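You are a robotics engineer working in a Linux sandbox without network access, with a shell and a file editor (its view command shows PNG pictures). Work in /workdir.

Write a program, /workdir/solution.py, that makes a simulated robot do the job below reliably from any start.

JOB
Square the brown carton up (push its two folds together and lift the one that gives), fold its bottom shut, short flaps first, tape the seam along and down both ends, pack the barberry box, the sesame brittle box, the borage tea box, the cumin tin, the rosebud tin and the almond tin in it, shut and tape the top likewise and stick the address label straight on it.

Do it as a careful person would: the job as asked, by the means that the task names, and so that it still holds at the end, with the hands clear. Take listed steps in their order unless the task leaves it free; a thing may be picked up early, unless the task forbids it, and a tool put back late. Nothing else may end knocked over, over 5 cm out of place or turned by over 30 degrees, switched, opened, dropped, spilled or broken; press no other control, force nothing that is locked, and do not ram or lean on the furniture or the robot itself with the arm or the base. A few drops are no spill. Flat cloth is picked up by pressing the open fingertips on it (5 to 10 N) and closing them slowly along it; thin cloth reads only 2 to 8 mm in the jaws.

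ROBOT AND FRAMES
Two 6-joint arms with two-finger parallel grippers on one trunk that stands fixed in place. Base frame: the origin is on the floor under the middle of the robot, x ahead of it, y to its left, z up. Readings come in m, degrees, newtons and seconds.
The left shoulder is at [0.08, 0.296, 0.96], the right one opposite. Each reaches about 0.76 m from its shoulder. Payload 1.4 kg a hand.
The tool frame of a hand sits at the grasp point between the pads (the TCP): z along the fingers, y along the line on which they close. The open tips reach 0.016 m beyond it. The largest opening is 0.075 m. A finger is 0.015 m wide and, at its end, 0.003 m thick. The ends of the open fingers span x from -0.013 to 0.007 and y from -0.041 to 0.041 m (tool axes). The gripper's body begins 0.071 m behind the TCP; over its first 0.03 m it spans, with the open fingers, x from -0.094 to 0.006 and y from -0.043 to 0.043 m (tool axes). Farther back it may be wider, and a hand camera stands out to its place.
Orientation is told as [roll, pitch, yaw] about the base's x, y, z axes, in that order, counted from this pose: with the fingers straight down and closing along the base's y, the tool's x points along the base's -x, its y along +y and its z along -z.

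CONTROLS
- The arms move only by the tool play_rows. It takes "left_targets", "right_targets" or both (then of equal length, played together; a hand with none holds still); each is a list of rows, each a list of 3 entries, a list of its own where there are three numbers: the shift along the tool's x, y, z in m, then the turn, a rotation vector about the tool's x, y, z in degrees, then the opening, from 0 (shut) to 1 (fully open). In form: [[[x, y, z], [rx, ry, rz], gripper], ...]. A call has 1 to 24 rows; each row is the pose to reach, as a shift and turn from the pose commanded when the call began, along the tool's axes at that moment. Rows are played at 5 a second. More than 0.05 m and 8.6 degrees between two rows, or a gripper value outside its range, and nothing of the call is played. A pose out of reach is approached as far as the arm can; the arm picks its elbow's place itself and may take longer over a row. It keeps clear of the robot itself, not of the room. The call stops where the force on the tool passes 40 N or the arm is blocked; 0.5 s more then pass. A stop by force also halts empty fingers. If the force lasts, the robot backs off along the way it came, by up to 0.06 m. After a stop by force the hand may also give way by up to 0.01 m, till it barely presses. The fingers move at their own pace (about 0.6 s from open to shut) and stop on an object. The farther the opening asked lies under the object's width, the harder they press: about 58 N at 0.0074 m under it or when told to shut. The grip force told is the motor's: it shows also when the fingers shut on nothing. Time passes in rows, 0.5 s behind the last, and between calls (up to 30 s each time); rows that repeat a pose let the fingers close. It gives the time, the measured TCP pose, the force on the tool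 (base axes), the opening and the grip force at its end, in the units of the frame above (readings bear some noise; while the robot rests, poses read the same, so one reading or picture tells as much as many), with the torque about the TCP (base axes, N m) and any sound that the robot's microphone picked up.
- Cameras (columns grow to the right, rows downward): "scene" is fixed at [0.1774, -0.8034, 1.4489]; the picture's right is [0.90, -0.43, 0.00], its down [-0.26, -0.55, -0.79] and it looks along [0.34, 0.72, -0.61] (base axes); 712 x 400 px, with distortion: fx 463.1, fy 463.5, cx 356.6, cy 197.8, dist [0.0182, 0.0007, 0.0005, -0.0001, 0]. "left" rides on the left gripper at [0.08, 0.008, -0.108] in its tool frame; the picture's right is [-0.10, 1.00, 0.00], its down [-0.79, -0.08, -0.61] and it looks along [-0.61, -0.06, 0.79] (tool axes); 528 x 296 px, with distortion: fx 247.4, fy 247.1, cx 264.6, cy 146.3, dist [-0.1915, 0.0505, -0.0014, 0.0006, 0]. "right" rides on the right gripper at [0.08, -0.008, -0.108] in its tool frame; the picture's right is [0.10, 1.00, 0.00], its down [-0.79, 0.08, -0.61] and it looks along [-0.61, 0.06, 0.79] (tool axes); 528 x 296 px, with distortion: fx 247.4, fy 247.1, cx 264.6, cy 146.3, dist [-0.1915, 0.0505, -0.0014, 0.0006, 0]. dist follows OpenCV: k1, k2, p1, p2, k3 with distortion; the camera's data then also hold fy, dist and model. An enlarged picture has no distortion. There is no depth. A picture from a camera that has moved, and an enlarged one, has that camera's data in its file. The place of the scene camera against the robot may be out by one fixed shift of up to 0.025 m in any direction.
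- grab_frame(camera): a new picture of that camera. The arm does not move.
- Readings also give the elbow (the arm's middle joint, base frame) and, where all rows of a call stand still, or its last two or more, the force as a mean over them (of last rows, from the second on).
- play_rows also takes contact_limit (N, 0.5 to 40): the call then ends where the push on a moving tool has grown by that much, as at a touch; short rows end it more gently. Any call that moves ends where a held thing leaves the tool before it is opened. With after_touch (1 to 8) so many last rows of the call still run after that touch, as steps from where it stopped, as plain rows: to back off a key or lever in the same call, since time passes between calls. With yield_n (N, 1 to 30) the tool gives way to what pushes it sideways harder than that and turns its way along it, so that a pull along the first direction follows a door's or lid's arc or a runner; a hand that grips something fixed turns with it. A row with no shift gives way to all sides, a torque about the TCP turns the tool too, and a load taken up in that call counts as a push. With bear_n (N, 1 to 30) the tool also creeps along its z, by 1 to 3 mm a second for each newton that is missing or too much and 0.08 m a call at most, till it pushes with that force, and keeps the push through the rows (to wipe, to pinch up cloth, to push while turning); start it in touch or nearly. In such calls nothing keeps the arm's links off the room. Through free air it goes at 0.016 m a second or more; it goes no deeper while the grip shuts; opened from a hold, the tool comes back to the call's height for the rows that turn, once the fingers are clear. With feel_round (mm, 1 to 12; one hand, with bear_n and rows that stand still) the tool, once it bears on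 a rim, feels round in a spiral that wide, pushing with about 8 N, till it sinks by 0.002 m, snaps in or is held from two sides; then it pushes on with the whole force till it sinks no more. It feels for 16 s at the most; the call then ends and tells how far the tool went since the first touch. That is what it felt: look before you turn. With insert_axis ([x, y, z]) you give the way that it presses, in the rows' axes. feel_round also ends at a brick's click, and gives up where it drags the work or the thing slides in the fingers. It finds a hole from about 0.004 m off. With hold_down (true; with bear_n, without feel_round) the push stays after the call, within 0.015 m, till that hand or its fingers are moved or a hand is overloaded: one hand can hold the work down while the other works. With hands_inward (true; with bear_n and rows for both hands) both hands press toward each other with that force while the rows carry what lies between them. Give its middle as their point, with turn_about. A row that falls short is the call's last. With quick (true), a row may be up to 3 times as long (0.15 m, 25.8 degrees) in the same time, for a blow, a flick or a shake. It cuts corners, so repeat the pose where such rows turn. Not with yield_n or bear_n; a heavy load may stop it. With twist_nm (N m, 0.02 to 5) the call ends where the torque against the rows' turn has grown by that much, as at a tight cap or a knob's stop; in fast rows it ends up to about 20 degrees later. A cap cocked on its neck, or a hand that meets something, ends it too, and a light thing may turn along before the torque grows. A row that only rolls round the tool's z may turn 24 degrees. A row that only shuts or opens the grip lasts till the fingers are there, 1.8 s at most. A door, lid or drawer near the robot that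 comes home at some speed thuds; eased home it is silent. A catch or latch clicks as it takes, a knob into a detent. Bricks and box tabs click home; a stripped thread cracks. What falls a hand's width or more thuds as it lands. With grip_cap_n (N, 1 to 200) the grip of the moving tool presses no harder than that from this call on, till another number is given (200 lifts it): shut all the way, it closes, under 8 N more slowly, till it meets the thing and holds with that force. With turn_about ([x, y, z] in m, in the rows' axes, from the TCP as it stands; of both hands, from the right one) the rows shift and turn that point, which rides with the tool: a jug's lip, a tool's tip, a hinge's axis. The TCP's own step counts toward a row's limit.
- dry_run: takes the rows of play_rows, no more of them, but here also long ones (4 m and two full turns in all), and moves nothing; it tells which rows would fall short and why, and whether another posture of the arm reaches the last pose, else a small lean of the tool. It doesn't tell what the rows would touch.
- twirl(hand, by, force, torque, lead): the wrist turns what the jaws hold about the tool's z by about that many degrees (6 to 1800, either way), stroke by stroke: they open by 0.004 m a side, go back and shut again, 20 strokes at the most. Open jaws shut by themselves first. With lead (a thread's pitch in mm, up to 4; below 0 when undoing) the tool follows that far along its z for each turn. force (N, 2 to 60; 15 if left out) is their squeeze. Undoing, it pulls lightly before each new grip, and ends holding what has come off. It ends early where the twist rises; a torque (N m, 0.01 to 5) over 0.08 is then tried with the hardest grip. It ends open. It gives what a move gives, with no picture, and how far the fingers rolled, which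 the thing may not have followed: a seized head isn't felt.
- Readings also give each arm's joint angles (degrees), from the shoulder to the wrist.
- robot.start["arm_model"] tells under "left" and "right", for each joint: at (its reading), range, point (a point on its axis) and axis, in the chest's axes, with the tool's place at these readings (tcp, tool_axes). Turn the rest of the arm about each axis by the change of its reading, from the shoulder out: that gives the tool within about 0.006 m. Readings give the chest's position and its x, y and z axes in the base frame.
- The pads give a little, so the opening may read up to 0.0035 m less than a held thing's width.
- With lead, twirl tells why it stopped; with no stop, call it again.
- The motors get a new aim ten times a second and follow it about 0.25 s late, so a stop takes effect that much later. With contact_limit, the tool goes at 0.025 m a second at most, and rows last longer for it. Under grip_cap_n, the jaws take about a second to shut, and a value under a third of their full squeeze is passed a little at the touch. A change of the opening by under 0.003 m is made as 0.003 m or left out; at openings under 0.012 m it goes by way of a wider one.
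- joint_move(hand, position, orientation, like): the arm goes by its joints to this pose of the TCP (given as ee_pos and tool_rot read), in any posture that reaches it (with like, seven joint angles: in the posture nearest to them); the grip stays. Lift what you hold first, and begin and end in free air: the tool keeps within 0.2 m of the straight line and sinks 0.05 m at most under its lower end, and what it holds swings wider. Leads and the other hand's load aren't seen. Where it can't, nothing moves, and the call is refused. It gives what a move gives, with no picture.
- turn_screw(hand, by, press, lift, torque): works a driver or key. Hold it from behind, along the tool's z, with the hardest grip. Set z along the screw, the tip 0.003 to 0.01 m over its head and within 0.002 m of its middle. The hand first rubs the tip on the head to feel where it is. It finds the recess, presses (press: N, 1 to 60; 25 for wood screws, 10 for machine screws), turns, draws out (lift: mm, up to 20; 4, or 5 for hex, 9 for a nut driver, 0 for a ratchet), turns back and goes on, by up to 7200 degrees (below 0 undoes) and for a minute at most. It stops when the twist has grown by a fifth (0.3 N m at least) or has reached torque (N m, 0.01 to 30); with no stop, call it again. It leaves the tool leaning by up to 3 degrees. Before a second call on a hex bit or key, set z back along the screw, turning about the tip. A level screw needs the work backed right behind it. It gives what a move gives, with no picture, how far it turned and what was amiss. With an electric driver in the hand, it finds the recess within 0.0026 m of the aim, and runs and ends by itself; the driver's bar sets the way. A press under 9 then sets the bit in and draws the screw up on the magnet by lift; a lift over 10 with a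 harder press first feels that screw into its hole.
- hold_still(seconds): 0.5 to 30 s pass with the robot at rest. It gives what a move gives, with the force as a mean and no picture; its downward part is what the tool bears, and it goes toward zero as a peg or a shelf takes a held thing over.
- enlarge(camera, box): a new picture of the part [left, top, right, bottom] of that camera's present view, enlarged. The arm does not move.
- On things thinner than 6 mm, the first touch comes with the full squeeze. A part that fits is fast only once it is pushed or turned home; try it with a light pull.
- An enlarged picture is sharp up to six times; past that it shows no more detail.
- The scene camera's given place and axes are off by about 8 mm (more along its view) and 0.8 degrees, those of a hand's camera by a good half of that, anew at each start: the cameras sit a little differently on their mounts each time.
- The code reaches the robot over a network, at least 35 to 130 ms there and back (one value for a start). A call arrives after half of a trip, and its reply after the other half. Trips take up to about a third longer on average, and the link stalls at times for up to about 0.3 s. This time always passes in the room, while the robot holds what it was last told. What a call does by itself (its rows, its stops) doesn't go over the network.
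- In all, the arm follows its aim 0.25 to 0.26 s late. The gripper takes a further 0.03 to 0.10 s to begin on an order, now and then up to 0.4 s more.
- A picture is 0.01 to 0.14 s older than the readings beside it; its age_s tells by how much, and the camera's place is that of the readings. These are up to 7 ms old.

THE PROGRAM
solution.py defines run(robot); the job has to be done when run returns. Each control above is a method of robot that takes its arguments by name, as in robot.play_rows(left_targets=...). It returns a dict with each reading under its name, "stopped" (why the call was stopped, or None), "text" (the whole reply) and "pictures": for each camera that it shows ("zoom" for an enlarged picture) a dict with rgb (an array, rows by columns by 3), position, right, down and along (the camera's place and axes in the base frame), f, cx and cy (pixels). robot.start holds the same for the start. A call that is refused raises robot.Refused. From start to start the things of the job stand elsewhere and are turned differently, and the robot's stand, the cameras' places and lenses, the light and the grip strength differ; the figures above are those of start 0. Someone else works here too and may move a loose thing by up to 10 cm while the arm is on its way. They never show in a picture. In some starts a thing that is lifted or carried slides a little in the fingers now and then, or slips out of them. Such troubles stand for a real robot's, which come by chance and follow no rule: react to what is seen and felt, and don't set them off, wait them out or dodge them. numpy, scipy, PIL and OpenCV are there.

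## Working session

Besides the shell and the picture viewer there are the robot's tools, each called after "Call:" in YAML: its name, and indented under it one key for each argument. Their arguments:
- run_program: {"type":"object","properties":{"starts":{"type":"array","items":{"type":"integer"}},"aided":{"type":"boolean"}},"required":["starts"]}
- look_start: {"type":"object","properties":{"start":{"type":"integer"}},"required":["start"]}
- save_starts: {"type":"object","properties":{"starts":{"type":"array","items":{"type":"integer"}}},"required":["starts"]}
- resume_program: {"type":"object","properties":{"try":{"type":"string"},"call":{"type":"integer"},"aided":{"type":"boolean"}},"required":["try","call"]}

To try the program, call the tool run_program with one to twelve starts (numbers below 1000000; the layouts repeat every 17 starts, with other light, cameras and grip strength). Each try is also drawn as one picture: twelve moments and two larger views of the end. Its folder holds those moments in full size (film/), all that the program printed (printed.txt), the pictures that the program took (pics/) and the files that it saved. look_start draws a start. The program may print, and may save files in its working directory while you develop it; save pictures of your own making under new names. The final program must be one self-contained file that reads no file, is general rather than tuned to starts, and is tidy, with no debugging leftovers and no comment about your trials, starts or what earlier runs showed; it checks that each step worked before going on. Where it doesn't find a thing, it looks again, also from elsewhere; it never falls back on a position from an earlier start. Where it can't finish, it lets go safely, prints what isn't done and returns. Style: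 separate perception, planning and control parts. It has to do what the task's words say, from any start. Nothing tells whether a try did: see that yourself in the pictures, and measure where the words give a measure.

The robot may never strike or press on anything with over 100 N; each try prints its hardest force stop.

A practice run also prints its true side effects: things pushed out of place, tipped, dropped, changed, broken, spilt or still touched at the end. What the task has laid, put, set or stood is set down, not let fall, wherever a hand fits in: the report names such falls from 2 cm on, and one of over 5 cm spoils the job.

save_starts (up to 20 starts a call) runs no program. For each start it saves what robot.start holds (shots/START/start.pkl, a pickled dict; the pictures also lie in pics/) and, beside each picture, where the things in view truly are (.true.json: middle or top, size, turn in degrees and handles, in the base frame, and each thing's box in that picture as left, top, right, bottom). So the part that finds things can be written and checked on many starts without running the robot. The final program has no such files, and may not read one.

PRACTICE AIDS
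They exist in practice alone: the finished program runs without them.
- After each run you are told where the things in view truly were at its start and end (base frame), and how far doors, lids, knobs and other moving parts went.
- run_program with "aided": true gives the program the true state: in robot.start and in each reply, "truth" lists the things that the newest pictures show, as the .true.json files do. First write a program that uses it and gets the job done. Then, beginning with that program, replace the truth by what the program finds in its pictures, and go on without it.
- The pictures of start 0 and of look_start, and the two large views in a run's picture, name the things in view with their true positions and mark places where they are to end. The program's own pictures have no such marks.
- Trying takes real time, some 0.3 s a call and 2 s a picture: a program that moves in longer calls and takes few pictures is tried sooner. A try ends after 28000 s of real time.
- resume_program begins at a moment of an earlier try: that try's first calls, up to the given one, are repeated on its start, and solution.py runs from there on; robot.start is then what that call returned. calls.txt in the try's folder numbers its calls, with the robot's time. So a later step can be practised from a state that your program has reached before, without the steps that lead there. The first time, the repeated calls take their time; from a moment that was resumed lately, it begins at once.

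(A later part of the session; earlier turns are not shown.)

```bash
cd /workdir; cat src/e_moves.py; cat src/b_things.py
```

```text
# ======================================================================================
# Planning: the hands' poses for each piece of work
# ======================================================================================

def leaning(camera_side, *leans):
    """Fingers down, then the hand's top tipped toward each (direction, degrees) in turn."""
    axes = tool_axes(-Z, camera_side)
    for direction, degrees in leans:
        axes = turn(cross(Z, direction), degrees) @ axes
    return axes


def between(a, b, count):
    """Even steps from a to b, without a itself."""
    return [a + (b - a) * (k + 1) / count for k in range(count)]


def way_in(arm, p, by=0.075):
    """Poses from clear above a grip down to it."""
    return [relaxed(arm, shifted(backed(p, by * 0.4), Z * by * 0.6)), relaxed(arm, shifted(backed(p, by * 0.2), Z * by * 0.3), 2), p]


# Boxes and tins

# Along and across the carton, height over the table; the hand's tilt, lean and twist; the grip's offset.
# The wrist clears the flaps only over the far row, so the carton is turned half round after the first two.
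BERTHS = {
    "sesame brittle box": (0.034, 0.032, 0.013, 18, 20, 6, -0.004),
    "almond tin": (-0.058, 0.032, 0.014, 26, 18, 10, 0),
    "barberry box": (0.034, 0.032, 0.015, 19, 20, 4, 0),
    "borage tea box": (-0.058, 0.032, 0.015, 23, 19, 6, -0.008),
    "rosebud tin": (-0.004, -0.03, 0.043, 1, 14, 1, 0),
    "cumin tin": (0.005, 0.033, 0.049, 2, 16, 1, 0),
}


def good_grip(name, spin, tilt, offset=0.0, depth=0.022):
    """A tool pose in a good's frame; a positive tilt raises the camera's side."""
    side = level(spin)
    return at_tips(side * offset + Z * (GOODS[name].half[2] - depth), leaning(side, (-side, tilt)))


def spins_of(name):
    return range(0, 360, 30 if GOODS[name].round else 180)


def width_of(name):
    return 2 * GOODS[name].half[1]


def packing_grip(name, spin):
    return good_grip(name, spin, BERTHS[name][3], BERTHS[name][6], 0.017)


def fetching_grips(name):
    """Pairs of a grip and the tool pose to close in, handiest first. A good turns to fit the jaws as they close."""
    options = []
    for spin, tilt, lean, twist in itertools.product(spins_of(name), (0, -18, 18, -35, 30), (0, 18, -18), (0, 18, -18)):
        if not (GOODS[name].round and (lean or twist)):
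            grip = good_grip(name, spin, tilt)
            askew = turned_about(turned_about(grip, tips_of(grip), level(spin), lean), tips_of(grip), Z, twist)
            options.append((abs(tilt) + 2 * abs(lean) + 2 * abs(twist), grip, askew))
    return [option[1:] for option in sorted(options, key=lambda option: option[0])]


def berth(carton, name, leaned=True):
    """A good's place in the carton: as it is let go, leaning clear of the wall, or as it then rests."""
    along, across, height, _, lean, twist, _ = BERTHS[name]
    end, row = np.sign(along), np.sign(across)
    axes = turn(Z, heading(carton.u * end) - row * end * twist) @ turn(X, -row * end * lean * leaned)
    lowest = GOODS[name].moved(pose(axes=axes)).corners()[:, 2].min()
    return pose(vec(*(carton.centre + carton.u * along + carton.v * across)[:2], TABLE + height - lowest - 0.006 * (not leaned)), axes)


def way_into_carton(arm, carton, name):
    """From above the carton's middle line down to a berth."""
    p = berth(carton, name) @ packing_grip(name, 0)
    across, lean = BERTHS[name][1], BERTHS[name][4] * np.sign(BERTHS[name][1])
    way = []
    for height, early in ((0.235, 1), (0.18, 1), (0.135, 1), (0.1, 0.45)):
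        straight = turned_about(p, tips_of(p), cross(Z, carton.v), lean * early)
        way.append(relaxed(arm, shifted(straight, Z * (TABLE + height - tips_of(p)[2]) - carton.v * across * early), 3))
    return way + [shifted(p, Z * 0.008), p]


# The carton's places for each piece of work: x, y and the heading of its length.
SHORT_SPOT, LONG_SPOT, PACKING_SPOT, LABEL_SPOT = (0.43, 0.0, 95), (0.455, 0.0, 150), (0.42, 0.08, 57), (0.45, 0.07, 195)


def carton_way(carton, x, y, degrees, count, shear=None):
    """The carton at even steps from where it stands to another place."""
    now = vec(*carton.centre[:2], heading(carton.u), carton.shear)
    goal = vec(x, y, degrees, shear or carton.shear)
    return [Carton.standing(*values, carton.flaps.values(), carton.foot) for values in [now, *between(now, goal, count)]]


# The flat carton

def fold_pushers(carton, leans=(38, 30), pitches=(0, 0), offset=0.0, angle=0.0, spare=0.0):
    """Shut hands at the two folds of a carton on its side that has opened by an angle."""
    u, front = carton.u, vec(*carton.wall("front")[0][:2], TABLE) + carton.up * offset
    points = (front + u * (0.114 + spare) + Z * 0.005,
              front - u * (0.114 + spare + Carton.WIDTH * cosd(angle)) + Z * max(0.008, Carton.WIDTH * sind(angle) + 0.003))
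    return {hand: at_tips(point, leaning(carton.up, (carton.up, pitch), (SIDE[hand] * u, lean)))
            for hand, point, lean, pitch in zip(HANDS, points, leans, pitches)}


def lifting_grip(carton, hand, lean, dip=28):
    """A hand round the upper bottom flap of a carton on its side."""
    away, inward = -carton.up, -SIDE[hand] * carton.u
    axes = tool_axes((away * cosd(dip) - Z * sind(dip)) * cosd(lean) + inward * sind(lean), -inward)
    return pose(carton.on_flap("back", 0, 0.042)[0] - Z * 0.012, axes)


def standing_up(carton, hand, lean):
    """The way of the lifting grip that stands the tube on its other end."""
    away, start = -carton.up, lifting_grip(carton, hand, lean)[:3, 3]
    return [pose(vec(*start[:2], TABLE + z) + away * far, lifting_grip(carton, hand, lean, dip)[:3, :3])
            for far, z, dip in ((0, 0.195, 60), (0.02, 0.245, 85), (0.06, 0.25, 92), (0.1, 0.25, 92), (0.115, 0.238, 90), (0.11, 0.233, 90))]


# Flaps

def flap_pinch(carton, side, end, along=0.008, pitch=32):
    """Fingers round an upright flap, the hand's top and camera toward one end of that flap."""
    toward = end * (carton.w if side in HANDS else carton.u)
    return pose(carton.on_flap(side, 0, 0.066)[0] + toward * along, leaning(toward, (toward, pitch)))


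def on_outer_face(carton, side, angle, reach, along, axes, width, force=0.0):
    """The aim of a hand whose outer fingertip pushes on a flap's outer face."""
    point, normal = carton.on_flap(side, angle, reach)
    point = point + along + normal * Carton.CARD / 2
    outer = axes[:, 1] * np.sign(axes[:, 1] @ carton.wall(side)[1])
    return Aim(at_tips(point - outer * max(width / 2, 0.002), axes), -normal * force, point)


def short_fold(carton, hand, angle, width, force):
    lean, pitch = np.interp(angle, (0, 12, 30, 70, 130), (0, -5, 8, 14, 8)), np.interp(angle, (20, 80), (32, 21))
    axes = leaning(-carton.v, (-carton.v, pitch), (SIDE[hand] * carton.u, lean))
    return on_outer_face(carton, hand, angle, 0.053, 0, axes, width, force)


def back_pinch(carton, angle=0):
    """The left hand round the left end of the back flap."""
    point, normal = carton.on_flap("back", angle, 0.051)
    axes = leaning(carton.u, (carton.u, 68), (carton.v, -angle))
    return at_tips(point + carton.u * 0.087, axes)


def back_press(carton, lean, width):
    """The left hand on the shut back flap; opened, it lies on both long flaps."""
    return on_outer_face(carton, "back", 90, 0.053, carton.u * 0.085, leaning(carton.u, (carton.u, 35), (carton.v, lean)), width).pose


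def short_span(carton):
    """The right hand, wide open, pressing both short flaps down."""
    return at_tips(carton.lid() - carton.v * 0.022 - Z * 0.017, leaning(-carton.v, (-carton.v, 25)))


def long_push(carton, side, angle, force=0.0):
    """The shut right hand pushing a long flap with its fingertips."""
    point, normal = carton.on_flap(side, angle, 0.059)
    if side == "back":
        along, axes = -0.015, leaning(-carton.v, (-carton.v, 30))
    else:
        along, axes = 0.045, leaning(carton.u, (carton.u, -22), (-carton.v, 40))
    return Aim(at_tips(point + carton.u * along + normal * 0.004, axes), -normal * force)


def lid_anchor(carton):
    """The shut left hand on the back flap, out of the gun's way."""
    return at_tips(carton.lid() + carton.v * 0.055 + Z * 0.002, tool_axes(-Z - level(heading(carton.u) - 50), carton.u))


def carrying_pinches():
    """Ways for one hand to lead the open carton by a flap: hand, flap, end and pitch."""
    return [(hand, side, end, pitch) for pitch in (15, 30, 0) for side in Carton.SIDES[::-1] for hand in HANDS for end in (1, -1)]


# The shut carton

def wall_pushers(point, across, pitch, half, spare=0.0):
    """Shut hands on two opposite walls; across is the heading from the right hand to the left one."""
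    u, near = level(across), level(across + 90)
    return {hand: at_tips(point + SIDE[hand] * u * (half + spare), leaning(near, (near, pitch), (SIDE[hand] * u, 35))) for hand in HANDS}


def quarter_turn(start, across, end, lever, pitches):
    """Rows of (point, heading, pitch) for the hands to tip the carton away. lever: from its far lower edge, back and up."""
    rows, apex = [], math.degrees(math.atan2(*lever))
    for share in np.linspace(0, 1, 9):
        tipped = min((pitches[0] - pitches[1]) * share, apex)
        point = start + (vec(0.37, end[1], 0) - start) * share
        point[2] = TABLE + lever[0] * sind(tipped) + lever[1] * cosd(tipped) + 0.014 * (share > 0)
        rows.append((point, across + (90 - across) * min(1, share * 1.5), pitches[0] + (pitches[1] - pitches[0]) * share))
    return rows + [(point, 90, pitches[1]) for point in between(rows[-1][0], vec(*end, TABLE + lever[0]), 4)]


# The tape gun

ROLLER = 0.012
SEAM_END = Carton.LENGTH / 2 + Carton.CARD + ROLLER
TAB = 0.055
CARRYING_GRIP = pose((-0.215, 0.034, -0.002), tool_axes(-Z, -X))
TAPING_GRIP = pose((-0.185, 0.034, -0.002), leaning(X, (-X, 20)))


def gun_at(carton, along, height, lean):
    """The gun head down, its roller's middle along the seam and over the lid, its handle leaning ahead."""
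    x, y = -Z * cosd(lean) - carton.u * sind(lean), Z * sind(lean) - carton.u * cosd(lean)
    return pose(carton.lid() + carton.u * along + Z * height, np.column_stack([x, y, cross(x, y)]))


def tape_track():
    """For each stretch of the tape, rows of (along, height, lean, push along, push down)."""
    end, low = SEAM_END, -TAB
    up = [(-end, z, 0, 5.5, 0) for z in (low, *between(low, -0.008, 4))]
    over = [(-end, 0.002, 0, 3, 0), (-end + 0.003, 0.012, 0, 1, 0), (-end + 0.013, 0.017, 0, 0, 0), (-end + 0.024, 0.015, 0, 0, 1)]
    first = [(along, ROLLER, 0, 0, 9) for along in (-end + 0.026, *between(-end + 0.026, 0, 6))]
    second = [(along, ROLLER, min(54, along * 600), 0, 8) for along in between(0, end - 0.026, 7)]
    round_ = [(end - 0.016, 0.014, 54, 0, 1), (end - 0.002, 0.014, 54, 0, 0), (end + 0.005, -0.002, 54, 0, 0),
              (end + 0.005, -0.017, 54, 0, 0), (end, -0.019, 54, -2, 0)]
    down = [(end, z, 52, -5.5, 0) for z in (-0.02, *between(-0.02, low - 0.003, 3))]
    return up + over + first, second + round_ + down


def cutting(lean):
    """The row in which the gun, tipped back, brings its blade to the end wall."""
    return SEAM_END - ROLLER + max(ROLLER, 0.0256 * cosd(lean) - 0.012 * sind(lean)), -TAB - 0.003, lean, -5.5, 0


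# The label

def label_grip(side, dip=20):
    """A tool pose in the label's frame, round its free end."""
    return at_tips(vec(-0.037, 0, 0), tool_axes(X * cosd(dip) - Z * sind(dip), Y * side))


def label_lowered(place, side, height, dip=25):
    """The grip as the hanging label is lowered to its place, far end first."""
    slack = 0.094 - math.sqrt(0.094 ** 2 - min(height, 0.055) ** 2)
    return shifted(place @ label_grip(side, dip), Z * (height + 0.003) + place[:3, 0] * slack)


def label_press(place, along, across=0.0):
    left = place[:3, 1]
    return at_tips(apply(place, (along, across, 0.001)), leaning(left, (left, 35)))


# ======================================================================================
# The things of the job, as boxes and drums
# ======================================================================================

TABLE, TABLE_WIDTH, TABLE_DEPTH = 0.74, 1.295, 0.6


class Trouble(Exception):
    """A step did not turn out as it should."""


class Solid:
    """A box or an upright drum, with the colour that its outline is known by."""

    def __init__(self, place, half, colour=None, round_=False):
        self.place, self.half, self.colour, self.round = place, np.asarray(half, float), colour, round_

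    def moved(self, p):
        return Solid(p @ self.place, self.half, self.colour, self.round)

    def corners(self, shrink=0.0):
        return apply(self.place, (UNIT_DRUM if self.round else UNIT_BLOCK) * (self.half - shrink))

    def hides(self, eye, points):
        """Whether the box round this solid lies between an eye and each point."""
        into = inverse(self.place)
        start = apply(into, eye)
        crossings = (np.array([-self.half, self.half]) - start)[:, None] / (apply(into, points) - start + 1e-12)
        enter, leave = crossings.min(0).max(1), crossings.max(0).min(1)
        return (enter < leave + 0.02) & (enter < 0.99)


UNIT_BLOCK, UNIT_DRUM = block(-np.ones(3), np.ones(3)), drum(0, 0, 1, -1, 1)


def slab(low, high, colour=None):
    return Solid(pose(np.add(low, high) / 2), np.subtract(high, low) / 2, colour)


GOODS = {
    "barberry box": Solid(pose(), (0.042, 0.025, 0.018), "red"),
    "sesame brittle box": Solid(pose(), (0.045, 0.024, 0.015), "yellow"),
    "borage tea box": Solid(pose(), (0.036, 0.023, 0.02), "purple"),
    "cumin tin": Solid(pose(), (0.025, 0.025, 0.019), "green", True),
    "rosebud tin": Solid(pose(), (0.026, 0.026, 0.02), "pink", True),
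    "almond tin": Solid(pose(), (0.027, 0.027, 0.02), "blue", True),
}

# The gun's frame: from its roller's middle, x away from the handle, y toward the roll.
GUN, LABEL = "tape gun", "address label"
GUN_HEIGHT, GUN_WEIGHT, GUN_MIDDLE = 0.03, 4.4, vec(-0.125, 0.045, 0)
ROLL = vec(-0.1064, 0.061, 0)
LABEL_HEIGHT = 0.075
FEEDER = slab((-0.033, -0.06, -LABEL_HEIGHT), (0.086, 0.06, -0.003))
SHAPES = {name: [solid] for name, solid in GOODS.items()}
SHAPES[GUN] = [
    Solid(pose(ROLL + Z * 0.0235), (0.0376, 0.0376, 0.0025), "red", True),
    slab((-0.2975, 0.023, -0.018), (-0.1655, 0.045, 0.016), "red"),
    Solid(pose(ROLL - Z * 0.004), (0.0545, 0.0545, 0.025), None, True),
    slab((-0.03, -0.012, -0.03), (0.012, 0.028, 0.026)),
    slab((-0.17, -0.005, -0.03), (-0.03, 0.05, -0.024)),
]
SHAPES[LABEL] = [slab((-0.057, -0.038, -0.0005), (0.057, 0.038, 0.0005), "white"), FEEDER]


def solids_of(name, place):
    return [solid.moved(place) for solid in SHAPES[name]]


def middle_of(name, place):
    return apply(place, GUN_MIDDLE) if name == GUN else place[:3, 3]


class Carton:
    """A tube of four walls. Its frame: x to the back wall, y to the left wall, z to the end being worked on."""

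    SIDES = ("left", "right", "front", "back")
    LENGTH, WIDTH, CARD, FLAP = 0.22, 0.15, 0.004, 0.076

    def __init__(self, place, shear=90.0, flaps=(0, 0, 0, 0), foot=0.0):
        self.place, self.shear, self.foot = place, shear, foot
        self.flaps = dict(zip(self.SIDES, flaps))
        self.v, self.u, self.up, self.centre = place[:3].T
        self.w = -self.u * cosd(shear) + self.v * sind(shear)

    @classmethod
    def standing(cls, x, y, degrees, shear=90.0, flaps=(0, 0, 0, 0), foot=0.0):
        """On its lower flaps (foot 0) or on its shut end (foot 90), its length headed by degrees."""
        return cls(lying(x, y, degrees - 90, TABLE + (0.0525 if foot else 0.1265)), shear, flaps, foot)

    @classmethod
    def on_side(cls, x, y, degrees, shear):
        """Lying on the front wall, whose middle is at x, y, with the bottom flaps toward the robot."""
        u = level(degrees)
        centre = vec(x, y, TABLE + cls.CARD) + (Z * sind(shear) - u * cosd(shear)) * cls.WIDTH / 2
        return cls(pose(centre, np.column_stack([Z, u, cross(Z, u)])), shear)

    def but(self, place=None, shear=None, **flaps):
        flaps = {**self.flaps, **flaps}
        return Carton(self.place if place is None else place, shear or self.shear, [flaps[s] for s in self.SIDES], self.foot)

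    def wall(self, side):
        """A wall's middle, its outward normal, its half width and its half height."""
        sign = 1 if side in ("left", "back") else -1
        if side in HANDS:
            outward, middle, sizes = sign * cross(self.up, self.w), sign * self.u * self.LENGTH / 2, (self.WIDTH / 2, 0.047)
        else:
            outward, middle, sizes = sign * self.v, sign * self.w * self.WIDTH / 2, (self.LENGTH / 2, 0.0505)
        return (self.centre + middle + outward * self.CARD / 2, outward, *sizes)

    def on_flap(self, side, angle, reach):
        """A point in the middle of an upper flap folded by angle, and that flap's outward normal."""
        middle, outward, _, height = self.wall(side)
        along = self.up * cosd(angle) - outward * sind(angle)
        return middle + self.up * height + along * reach, outward * cosd(angle) + self.up * sind(angle)

    def lid(self):
        """The middle of the upper end's surface when it is shut."""
        return self.centre + self.up * 0.0525

    def solids(self):
        def plate(middle, along, normal, width, length):
            return Solid(pose(middle, np.column_stack([cross(along, normal), along, normal])), (width, length, self.CARD / 2), "brown")

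        result = []
        for side in self.SIDES:
            middle, outward, width, height = self.wall(side)
            result.append(plate(middle, self.up, outward, width + 0.001, height))
            for up, angle in ((self.up, self.flaps[side]), (-self.up, self.foot)):
                along = up * cosd(angle) - outward * sind(angle)
                normal = outward * cosd(angle) + up * sind(angle)
                result.append(plate(middle + up * height + along * self.FLAP / 2, along, normal, width - 0.003, self.FLAP / 2))
        return result


class World:
    """What is known of the table and the things on it."""

    def __init__(self):
        self.places, self.packed, self.gun_home = {}, [], None
        self.carton = None
        self.outline = None
        self.fixed = [slab((0.15, -1, 0), (1.2, 1, TABLE + 0.08)), slab((0.62, -0.4, 0), (1.2, 0.5, 1.08))]

    def solids(self, *without):
        loose = [s for name, place in self.places.items() if name not in without for s in solids_of(name, place)]
        return self.fixed + loose + (self.carton.solids() if self.carton and "carton" not in without else [])

    def room_on_table(self, points):
        return depth_inside(self.outline, np.atleast_2d(points)[:, :2]).min()


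def hand_parts(width):
    """The corners of a hand's convex parts in the tool frame, for an opening in metres."""
    profile = [(-8, 2, 16), (6, 2, 16), (-40, 16, -24), (-62, 22, -39), (-95, 23, -50), (6, 23, -45), (-95, 23, -62), (6, 23, -62)]
    fingers = [np.array([(x, side * (width * 500 + y * outer), z) for x, y, z in profile for outer in (0, 1)]) / 1000
               for side in (-1, 1)]
    return fingers + [block((-0.095, -0.043, -0.085), (0.008, 0.043, -0.06))]


def box_skin(low, high, step):
    axes = [np.linspace(a, b, max(2, round((b - a) / step) + 1)) for a, b in zip(low, high)]
    points = np.stack(np.meshgrid(*axes), -1).reshape(-1, 3)
    points = points[np.any((points == low) | (points == high), axis=1)]
    return np.column_stack([points, np.zeros(len(points))])


@functools.lru_cache(None)
def hand_balls(millimetres):
    """A hand as rows of (x, y, z, radius) in the tool frame, for an opening."""
    rows = []
    for z in np.linspace(16, -60, 11):
        rear, thick = np.interp(-z, [-16, 24, 39, 50], [-8, -40, -62, -95]), min(23, 2 + 21 * (16 - z) / 61)
        rows += [(x, side * (millimetres / 2 + t), z, 0) for x in np.linspace(rear, 6, max(2, int((6 - rear) / 14) + 1))
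                 for side in (-1, 1) for t in (0, thick)]
    motor = [(-44, 0, z, 28) for z in (-100, -120, -140)]
    camera = [(x, 0, -120, 6) for x in range(-10, 80, 12)] + [(92, 0, -115, 18)]
    return np.vstack([rows, box_skin((-95, -41, -85), (6, 41, -62), 16), motor, camera]) / 1000


WRIST_BALLS = np.array([(-76, 0, 7, 31), (-75, 0, -58, 24), (0, 0, 0, 30), (0, 20, -74, 33), (0, -20, -74, 33)]) / 1000
LINK_BALLS = 16


def put(p, balls):
    return np.column_stack([apply(p, balls[:, :3]), balls[:, 3]])


def balls_of(solids):
    rows = []
    for solid in solids:
        if solid.round:
            skin = np.column_stack([np.vstack([UNIT_DRUM, UNIT_DRUM[::2] * (1, 1, 0)]) * solid.half, np.zeros(72)])
        else:
            skin = box_skin(-solid.half, solid.half, 0.018)
        rows.append(put(solid.place, skin))
    return np.vstack(rows)


def arm_balls(arm, q, width, carried=None):
    """A whole arm as balls; the last LINK_BALLS rows are its upper arm and forearm."""
    points, tool = arm_frames(arm.hand, q)
    link, side = unit(points[3] - points[2]), level(q[0] + 90)
    hand = hand_balls(round(width * 200) * 5)
    shares = np.linspace(0, 0.92, LINK_BALLS // 2)[:, None]
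    links = [np.column_stack([points[k] + (points[k + 1] - points[k]) * shares, shares * 0 + radius])
             for k, radius in enumerate((0.042, 0.033))]
    return put(arm.stand, np.vstack([put(tool, hand if carried is None else np.vstack([carried, hand])),
                                     put(pose(points[3], np.column_stack([cross(side, link), side, link])), WRIST_BALLS), *links]))
```

```bash
cd /workdir; cat src/i_work.py
```

```text
FLAP_READING, HANDLE_READING = 0.003, 0.022


class Flaps(Work):
    """The open end of the standing carton."""

    def look(self, shear=0.1, flaps=(0.1, 0.1, 0.1, 0.1)):
        eyes = self.eyes
        eyes.carton_standing(eyes.views_of_carton(*HANDS) + [eyes.scene_at(self.world.carton.centre, 0.18)], shear, flaps)

    def glance(self, shear=0.1, flaps=(0.1, 0.1, 0.1, 0.1)):
        """Fit the carton without moving the hands."""
        eyes = self.eyes
        views = [eyes.view(hand) for hand in HANDS] + [eyes.scene_at(self.world.carton.centre, 0.18)]
        eyes.carton_standing(views, shear, flaps, (0.01, 0.01, 4))

    def lead(self, x, y, degrees):
        """Lead the carton to a place by one of its flaps, taking hold anew as often as needed."""
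        hands, world = self.hands, self.world
        for _ in range(5):
            degrees = heading(world.carton.u) + wrap(degrees - heading(world.carton.u))
            if math.dist((x, y), world.carton.centre[:2]) < 0.02 and abs(degrees - heading(world.carton.u)) < 7:
                return
            steps = carton_way(world.carton, x, y, degrees, 12)

            def poses(pinch, count):
                hand, side, end, pitch = pinch
                way = [flap_pinch(c, side, end, 0, pitch) for c in steps[:count]]
                return self.way_in(hand, way[0], 0.06) + way[1:]

            def progress(pinch):
                eases = (self.ease({pinch[0]: [p]}, 0.04, "carton") > 0.3 for p in poses(pinch, 13))
                return (sum(1 for _ in itertools.takewhile(bool, eases)) - 3) / 12

            pinch = best_of(carrying_pinches(), progress, "leading the carton")
            hand, count = pinch[0], 1 + round(progress(pinch) * 12)
            way = poses(pinch, count)
            log('lead', pinch, count)  #D
            hands.park(OTHER[hand])
            hands.arrive(0.04, **{hand: way[:3]})
            hands.take_hold("flap", FLAP_READING, 40, hand)
            hands.move(0.012, **{hand: [Aim(p, Z * 1.2) for p in way[2:]] + way[-1:]})
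            hands.settle(hand, within=0.003)
            world.carton = steps[count - 1]
            hands.set_grip(**{hand: 0.03})
            hands.move(**{hand: self.way_in(hand, way[-1], 0.06)[1::-1]})
            self.look(3 * (not world.carton.foot) + 0.1, (3, 3, 3, 3))
        raise Trouble("the carton does not come into place")

    def turn_round(self):
        carton = self.world.carton
        self.world.carton = Carton.standing(*carton.centre[:2], heading(-carton.u), foot=90)
        self.lead(*PACKING_SPOT)

    def pinches(self, carton):
        return {hand: flap_pinch(carton, hand, -1) for hand in HANDS}

    def hold_square(self):
        """Take both short flaps, bring the carton to its place, and pull it square."""
        hands, world = self.hands, self.world
        self.look(12 * (not world.carton.foot) + 0.1, (4, 4, 4, 4))
        if self.ease({hand: self.way_in(hand, p) for hand, p in self.pinches(world.carton).items()}, 0.045, "carton") < 0.3:
            self.lead(*SHORT_SPOT)
        hands.arrive(0.045, **{hand: self.way_in(hand, p) for hand, p in self.pinches(world.carton).items()})
        hands.take_hold("flap", FLAP_READING, 25, *HANDS)
        steps = carton_way(world.carton, *SHORT_SPOT, 8, 90)
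        hands.move(0.012, **{hand: [Aim(self.pinches(c)[hand], Z * 1.5) for c in steps] + [self.pinches(steps[-1])[hand]] for hand in HANDS})
        world.carton, pull = steps[-1], 0.0
        for _ in range(5):
            self.glance(4 * (not world.carton.foot) + 0.1)
            log('shear', world.carton.shear, world.carton.centre, heading(world.carton.u))  #D
            if abs(world.carton.shear - 90) < 1:
                return
            pull += (90 - world.carton.shear) * 0.0018
            hands.move(0.005, **{hand: shifted(p, SIDE[hand] * steps[-1].v * pull) for hand, p in self.pinches(steps[-1]).items()})
        raise Trouble("the carton does not come square")

    def fold_short(self, hand):
        """With the other hand holding the carton, fold a short flap in, well beyond flat."""
        hands, carton, other = self.hands, self.world.carton, OTHER[hand]
        anchor, last, width = hands.aims[other].pose, 126 if carton.foot else 135, 0.041
        offset = carton.v * ((tips_of(hands.aims[hand].pose) - tips_of(flap_pinch(carton, hand, -1))) @ carton.v)

        def fold(angles, width, share=1.0):
            aims = [short_fold(carton, hand, a, width, share * np.interp(a, (0, 14, 90), (0, 4.5, 7))) for a in angles]
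            hands.move(0.008, {hand: width / FULL_OPENING},
                       **{hand: [Aim(shifted(aim.pose, offset), aim.force, aim.point) for aim in aims],
                          other: [Aim(anchor, -vec(*aim.force[:2], 4)) for aim in aims]})
            log('fold', hand, angles[-1], mm(hands.lag(hand)), mm(hands.lag(other)))  #D

        fold((6, 12), 0)
        fold((18,), 0.019)
        fold((30, 45, 60, 75), width)
        width *= not carton.foot
        fold((80, 90, 105), width)
        fold((120, last), width)
        short = hands.lag(hand) @ unit(hands.aims[hand].force)
        fold((110, 90, 70, 50, 35), width, 0)
        hands.move(**{hand: self.way_in(hand, hands.aims[hand].pose)[0], other: anchor})
        if short > 0.02:
            raise Trouble(f"the {hand} short flap is caught")
        self.world.carton = carton.but(**{hand: 75})

    def fold_shorts(self):
        hands, world = self.hands, self.world
        self.hold_square()
        self.fold_short("left")
        grip = back_pinch(world.carton)
        hands.arrive(0.035, left=[shifted(backed(grip, 0.045), Z * 0.02), backed(grip, 0.02), grip])
        hands.take_hold("flap", FLAP_READING, 200, "left")
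        self.fold_short("right")
        hands.park("right")
        steps = carton_way(world.carton, *LONG_SPOT, 10)
        hands.move(0.012, left=[Aim(back_pinch(c), Z * 0.8) for c in steps] + [back_pinch(steps[-1])])
        hands.settle("left", within=0.003)
        world.carton = steps[-1]
        self.eyes.view_from("right", world.carton.centre, 0.36)
        self.glance(3 * (not world.carton.foot) + 0.1)

    def fold_longs(self):
        """Fold the long flaps over the short ones; the left hand is left holding both."""
        hands, carton = self.hands, self.world.carton
        span = short_span(carton)
        hands.travel("right", backed(span, 0.1), FULL_OPENING)
        hands.move(right=backed(span, 0.04))
        hands.settle("right")
        hands.move(0.008, right=Aim(span, -Z * 2))
        hands.move(0.006, left=[Aim(back_pinch(carton, angle), -Z * 5) for angle in (10, 20, 30, 41)])
        log('twisted', mm(hands.lag('left')), mm(hands.lag('right')))  #D
        hands.move(right=backed(span, 0.1))
        hands.move(0.006, {"right": 0}, left=Aim(back_pinch(carton, 58), -Z * 5), right=backed(span, 0.1))
        hands.move(right=[backed(long_push(carton, "back", 55).pose, 0.04), long_push(carton, "back", 52).pose])
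        hands.move(0.006, right=long_push(carton, "back", 58, 7))
        hands.set_grip(left=0.016)
        hands.move(0.012, left=[back_pinch(carton, 58), backed(back_pinch(carton, 58), 0.05)])
        hands.move(0.006, right=[long_push(carton, "back", angle, force) for angle, force in ((70, 8), (82, 9), (90, 12))])
        log('back down', mm(hands.lag('right')))  #D
        press = back_press(carton, 18, 0)
        hands.move(grips={"left": 0}, left=[shifted(hands.aims["left"].pose, Z * 0.03), shifted(press, Z * 0.04), press])
        hands.move(0.008, left=Aim(press, -Z * 18), right=long_push(carton, "back", 90))
        hands.move(right=backed(hands.aims["right"].pose, 0.1))
        self.world.carton = carton = carton.but(left=90, right=90, back=90)
        self.fold_front(press)

    def fold_front(self, press):
        hands, carton = self.hands, self.world.carton
        start, force = long_push(carton, "front", 0).pose, 0.0
        hands.arrive(0, right=[shifted(start, Z * 0.02 - carton.v * 0.04), shifted(start, -carton.v * 0.012)])
        for angle in (0, 8, 16, 26, 36, 48, 60, 72, 84, 90):
            force += 3 if angle == 8 else 1.5 * (8 < angle < 30)
            aim = long_push(carton, "front", angle, force)
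            hands.move(0.008, right=aim, left=Aim(press, -vec(*aim.force[:2] * 0.7, 18)))
            short = -hands.lag("right") @ carton.on_flap("front", angle, 0)[1]
            log('front', angle, round(force, 1), mm(short), mm(hands.lag('right')))  #D
            force = np.clip(force + short * 350, 2, 14) if angle else 0
        if short > 0.012:
            raise Trouble("the front flap does not go down")
        hands.move(0.008, right=long_push(carton, "front", 90, 11), left=Aim(press, -Z * 13))
        hands.move(0.008, {"left": 0.6}, left=Aim(back_press(carton, 18, 0.045), -Z * 12, tips_of(press)))
        hands.move(0.008, left=Aim(back_press(carton, 0, 0.045), -Z * 16))
        hands.move(0.008, left=Aim(back_press(carton, 0, 0.045), -Z * 21), right=long_push(carton, "front", 90))
        hands.move(right=backed(hands.aims["right"].pose, 0.1))
        self.world.carton = carton.but(front=90)
        log('spanned', mm(hands.lag('left')))  #D


class Gun(Work):
    """The tape gun."""

    OPENING = 0.06

    def grip_ease(self, place, grip):
        return self.ease({"right": self.way_in("right", place @ grip)}, self.OPENING, GUN, "carton", enough=0.012)

    def take(self, grip):
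        self.eyes.seek(GUN, "right")
        if self.grip_ease(self.world.places[GUN], grip) <= 0:
            raise Trouble("there is no room to take the tape gun")
        place = self.world.places[GUN]
        self.pick(GUN, lambda: ("right", grip, grip), HANDLE_READING, self.OPENING, 200, GUN_WEIGHT)
        return place

    def lay(self, place):
        self.put("right", place, HANDLE_READING, self.OPENING)

    def crosswise_place(self):
        """A place, clear of the work, where the gun can be taken both ways round."""
        world, room = self.world, Goods.work_room()
        others, shape = Obstacles(world.solids(GUN)[1:]), balls_of(SHAPES[GUN])[::3]
        options = []
        for x, y, skew in itertools.product(np.arange(0.24, 0.6, 0.02), np.arange(-0.66, -0.16, 0.02), (75, 90, 105, -75, -90, -105)):
            axes = turn(Z, heading(vec(x, y, 0) - ARM_BASE["right"]) + skew)
            place = pose(vec(x, y, TABLE + GUN_HEIGHT) - axes @ vec(-0.2, 0.034, 0), axes)
            footing = world.room_on_table(apply(place, [(0, 0, 0), (-0.17, 0, 0), (-0.17, 0.09, 0), (-0.1, 0.1, 0)]))
            if footing > 0:
                balls = put(place, shape)
                options.append((min(footing + 0.01, others.distance(balls), balls_apart(balls, room) + 0.01, 0.04) - abs(abs(skew) - 90) * 1e-4, place))
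        options = sorted((option for option in options if option[0] > 0.008), key=lambda option: -option[0])
        return best_of(options, lambda o: min(o[0] / 0.03, *[self.grip_ease(o[1], grip) for grip in (CARRYING_GRIP, TAPING_GRIP)]),
                       "the tape gun", 0.9)[1]

    def lay_crosswise(self):
        if self.grip_ease(self.world.places[GUN], TAPING_GRIP) < 0.3:
            place = self.crosswise_place()
            self.take(CARRYING_GRIP)
            self.lay(place)

    def put_back(self):
        self.take(CARRYING_GRIP)
        self.lay(self.world.gun_home)

    def roll(self, row, left=None):
        """Bring the roller to a row of the track, making up for how far it lagged across its push."""
        hands, carton = self.hands, self.world.carton
        gun, force = gun_at(carton, *row[:3]), carton.u * row[3] - Z * row[4]
        normal = unit(force) if force.any() else force
        self.drift -= normal * (self.drift @ normal)
        gun = shifted(gun, self.felt + self.drift)
        hands.move(0.007, right=Aim(gun @ inverse(hands.held["right"].place), force, gun[:3, 3]), **({"left": left(force)} if left else {}))
        lag = hands.lag("right") - self.drift
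        self.drift = np.clip(self.drift + 0.4 * (lag - normal * (lag @ normal)), -0.015, 0.015)
        log('roll', mm(row[:2]), row[2:], mm([lag @ carton.u, lag @ carton.v, lag[2]]), *hands.sounds[-1:])  #D
        hands.sounds.append('')  #D
        return lag

    def tape(self):
        """With the left hand on the long flaps, run the tape up one end, along the seam and down the other end."""
        hands, carton = self.hands, self.world.carton
        rest = self.take(TAPING_GRIP)
        first, second = tape_track()
        self.drift, self.felt, span = np.zeros(3), np.zeros(3), hands.aims["left"].pose
        hands.travel("right", gun_at(carton, -SEAM_END - 0.025, -0.02, 0) @ TAPING_GRIP)
        for _ in range(2):
            self.roll((-SEAM_END - 0.012, -TAB, 0, 0, 0))
        for row in first:
            self.roll(row, lambda force: Aim(span, -vec(*force[:2] * 0.7, 21 - row[4] * 0.6)))
        anchor = lid_anchor(carton)
        hands.move(0.01, left=[span, shifted(span, Z * 0.04)])
        hands.move(grips={"left": 0}, left=[shifted(span, Z * 0.05 + carton.v * 0.08), shifted(anchor, Z * 0.04 + carton.v * 0.02), anchor])
        for row in second:
            self.roll(row, lambda force: Aim(anchor, -vec(*force[:2] * 0.7, 14)))
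        hands.sounds.clear()
        for lean in range(46, 15, -6):
            self.roll(cutting(lean))
            if any("snap" in sound for sound in hands.sounds):
                break
        self.roll((SEAM_END + 0.025, -TAB, lean, 0, 0), lambda force: anchor)
        hands.move(left=shifted(anchor, Z * 0.05), right=gun_at(carton, SEAM_END + 0.03, 0.04, lean) @ TAPING_GRIP)
        hands.park("left")
        self.lay(rest)


class Shut(Work):
    """The carton with its upper end taped."""

    def look(self):
        Flaps(self.hands, self.eyes).look()

    def clamp(self, rows, half, force, lift):
        """Take the carton between the fingertips, lead them through rows of (point, heading, pitch), and let go."""
        hands = self.hands

        def aims(row, spare=0.0, force=0.0, lift=0.0):
            return {hand: Aim(p, -SIDE[hand] * level(row[1]) * force + Z * lift) for hand, p in wall_pushers(*row, half, spare).items()}

        hands.arrive(0, **{hand: [aims(rows[0], spare)[hand].pose for spare in (0.035, 0.008)] for hand in HANDS})
        hands.move(0.008, **aims(rows[0], 0, force))
        hands.move(0.011, **{hand: [aims(row, 0, force, lift)[hand] for row in rows[1:]] for hand in HANDS})
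        log('clamp', [mm(hands.lag(h)) for h in HANDS])  #D
        hands.move(0.008, **aims(rows[-1], 0, force, -1))
        hands.move(0.01, **aims(rows[-1], 0.03))

    def turn_over(self):
        """Tip the carton on to its far end, and from there on to its taped bottom."""
        self.look()
        carton = self.world.carton
        self.clamp(quarter_turn(vec(*(carton.centre + carton.u * 0.02)[:2], 0), heading(carton.u) - 90, (0.42, 0), (0.13, 0.12), (55, -17)), 0.079, 7, 1)
        self.world.carton = None
        self.clamp(quarter_turn(vec(0.406, 0, 0), 90, (0.42, 0), (0.075, 0.11), (52, -20)), 0.079, 7, 1)
        self.world.carton = Carton.standing(0.413, 0, 0, foot=90)
        self.hands.move(**{hand: shifted(self.hands.aims[hand].pose, SIDE[hand] * Y * 0.04 + Z * 0.02) for hand in HANDS})
        Flaps(self.hands, self.eyes).look(flaps=(5, 5, 5, 5))

    def push_aside(self):
        self.look()
        steps = carton_way(self.world.carton, *LABEL_SPOT, 6)
        self.clamp([(c.centre + Z * 0.01, heading(c.u) - 90, 20) for c in steps], 0.079, 9, 1.5)
        self.world.carton = steps[-1]
        self.look()


class Label(Work):
    def stick(self):
        hands, world = self.hands, self.world
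        self.eyes.seek(LABEL, "right")
        feeder, carton = world.places[LABEL], world.carton
        place = lying(*(carton.lid() + carton.v * 0.026)[:2], wrap(heading(carton.u), 180), carton.lid()[2] + 0.001)

        def ease(side):
            grip = feeder @ label_grip(side)
            return self.ease({"right": [backed(grip, 0.04), grip, label_lowered(place, side, 0.09), label_lowered(place, side, 0)]},
                             0.034, LABEL, "carton", enough=0.01)

        side = best_of((1, -1), ease, "taking the label")
        grip, away = feeder @ label_grip(side), feeder[:3, 0]
        hands.arrive(0.034, right=[shifted(grip, Z * 0.01 - away * 0.05), shifted(grip, -away * 0.025), grip])
        hands.set_grip(200, right=0)
        hands.move(0.008, right=shifted(grip, Z * 0.07 - away * 0.05))
        hands.move(right=shifted(grip, Z * 0.13 - away * 0.05))
        hands.travel("right", label_lowered(place, side, 0.1))
        hands.settle("right")
        hands.move(0.008, right=[label_lowered(place, side, height) for height in (0.06, 0.045, 0.03, 0.015, 0)])
        press = label_press(place, 0.03)
        hands.arrive(0.03, left=[shifted(press, Z * 0.05), shifted(press, Z * 0.008)])
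        hands.move(0.008, left=Aim(press, -Z * 12))
        leave = label_lowered(place, side, 0.003, 30)
        hands.move(right=leave)
        hands.set_grip(right=0.009)
        hands.move(0.005, right=shifted(leave, -place[:3, 0] * 0.07))
        hands.move(right=shifted(leave, Z * 0.04 - place[:3, 0] * 0.09))
        for along in (0.047, 0.01, -0.015, -0.043):
            hands.move(left=[press, shifted(press, Z * 0.02)])
            press = label_press(place, along)
            hands.move(left=[shifted(press, Z * 0.02), press])
            hands.move(0.008, left=Aim(press, -Z * 10))
        hands.move(left=[press, shifted(press, Z * 0.05)])


def survey(hands, eyes):
    for hand in HANDS:
        hands.resync(hand)
    hands.park(*HANDS)
    eyes.survey(eyes.tour())
    hands.world.gun_home = hands.world.places.get(GUN)


def steps_of(hands, eyes):
    goods, flat, flaps, gun, shut, label = (kind(hands, eyes) for kind in (Goods, Flat, Flaps, Gun, Shut, Label))
    names = list(BERTHS)

    def packing(names):
        return [(f"pack the {name}", functools.partial(goods.pack, name)) for name in names]

    def closing(end):
        return [(f"fold the short {end} flaps", flaps.fold_shorts), (f"fold the long {end} flaps", flaps.fold_longs), (f"tape the {end}", gun.tape)]

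    return [("look over the table", functools.partial(survey, hands, eyes)), ("make room", goods.clear),
            ("square the carton", flat.square), ("stand the carton up", flat.stand_up), ("lay the tape gun ready", gun.lay_crosswise),
            *closing("bottom"), ("turn the carton over", shut.turn_over), ("set the carton for packing", lambda: flaps.lead(*PACKING_SPOT)),
            *packing(names[:2]), ("turn the carton round", flaps.turn_round), *packing(names[2:]), *closing("top"),
            ("set the carton for the label", shut.push_aside), ("put the tape gun back", gun.put_back), ("stick the label on", label.stick),
            ("take the hands clear", lambda: hands.park(*HANDS))]
```

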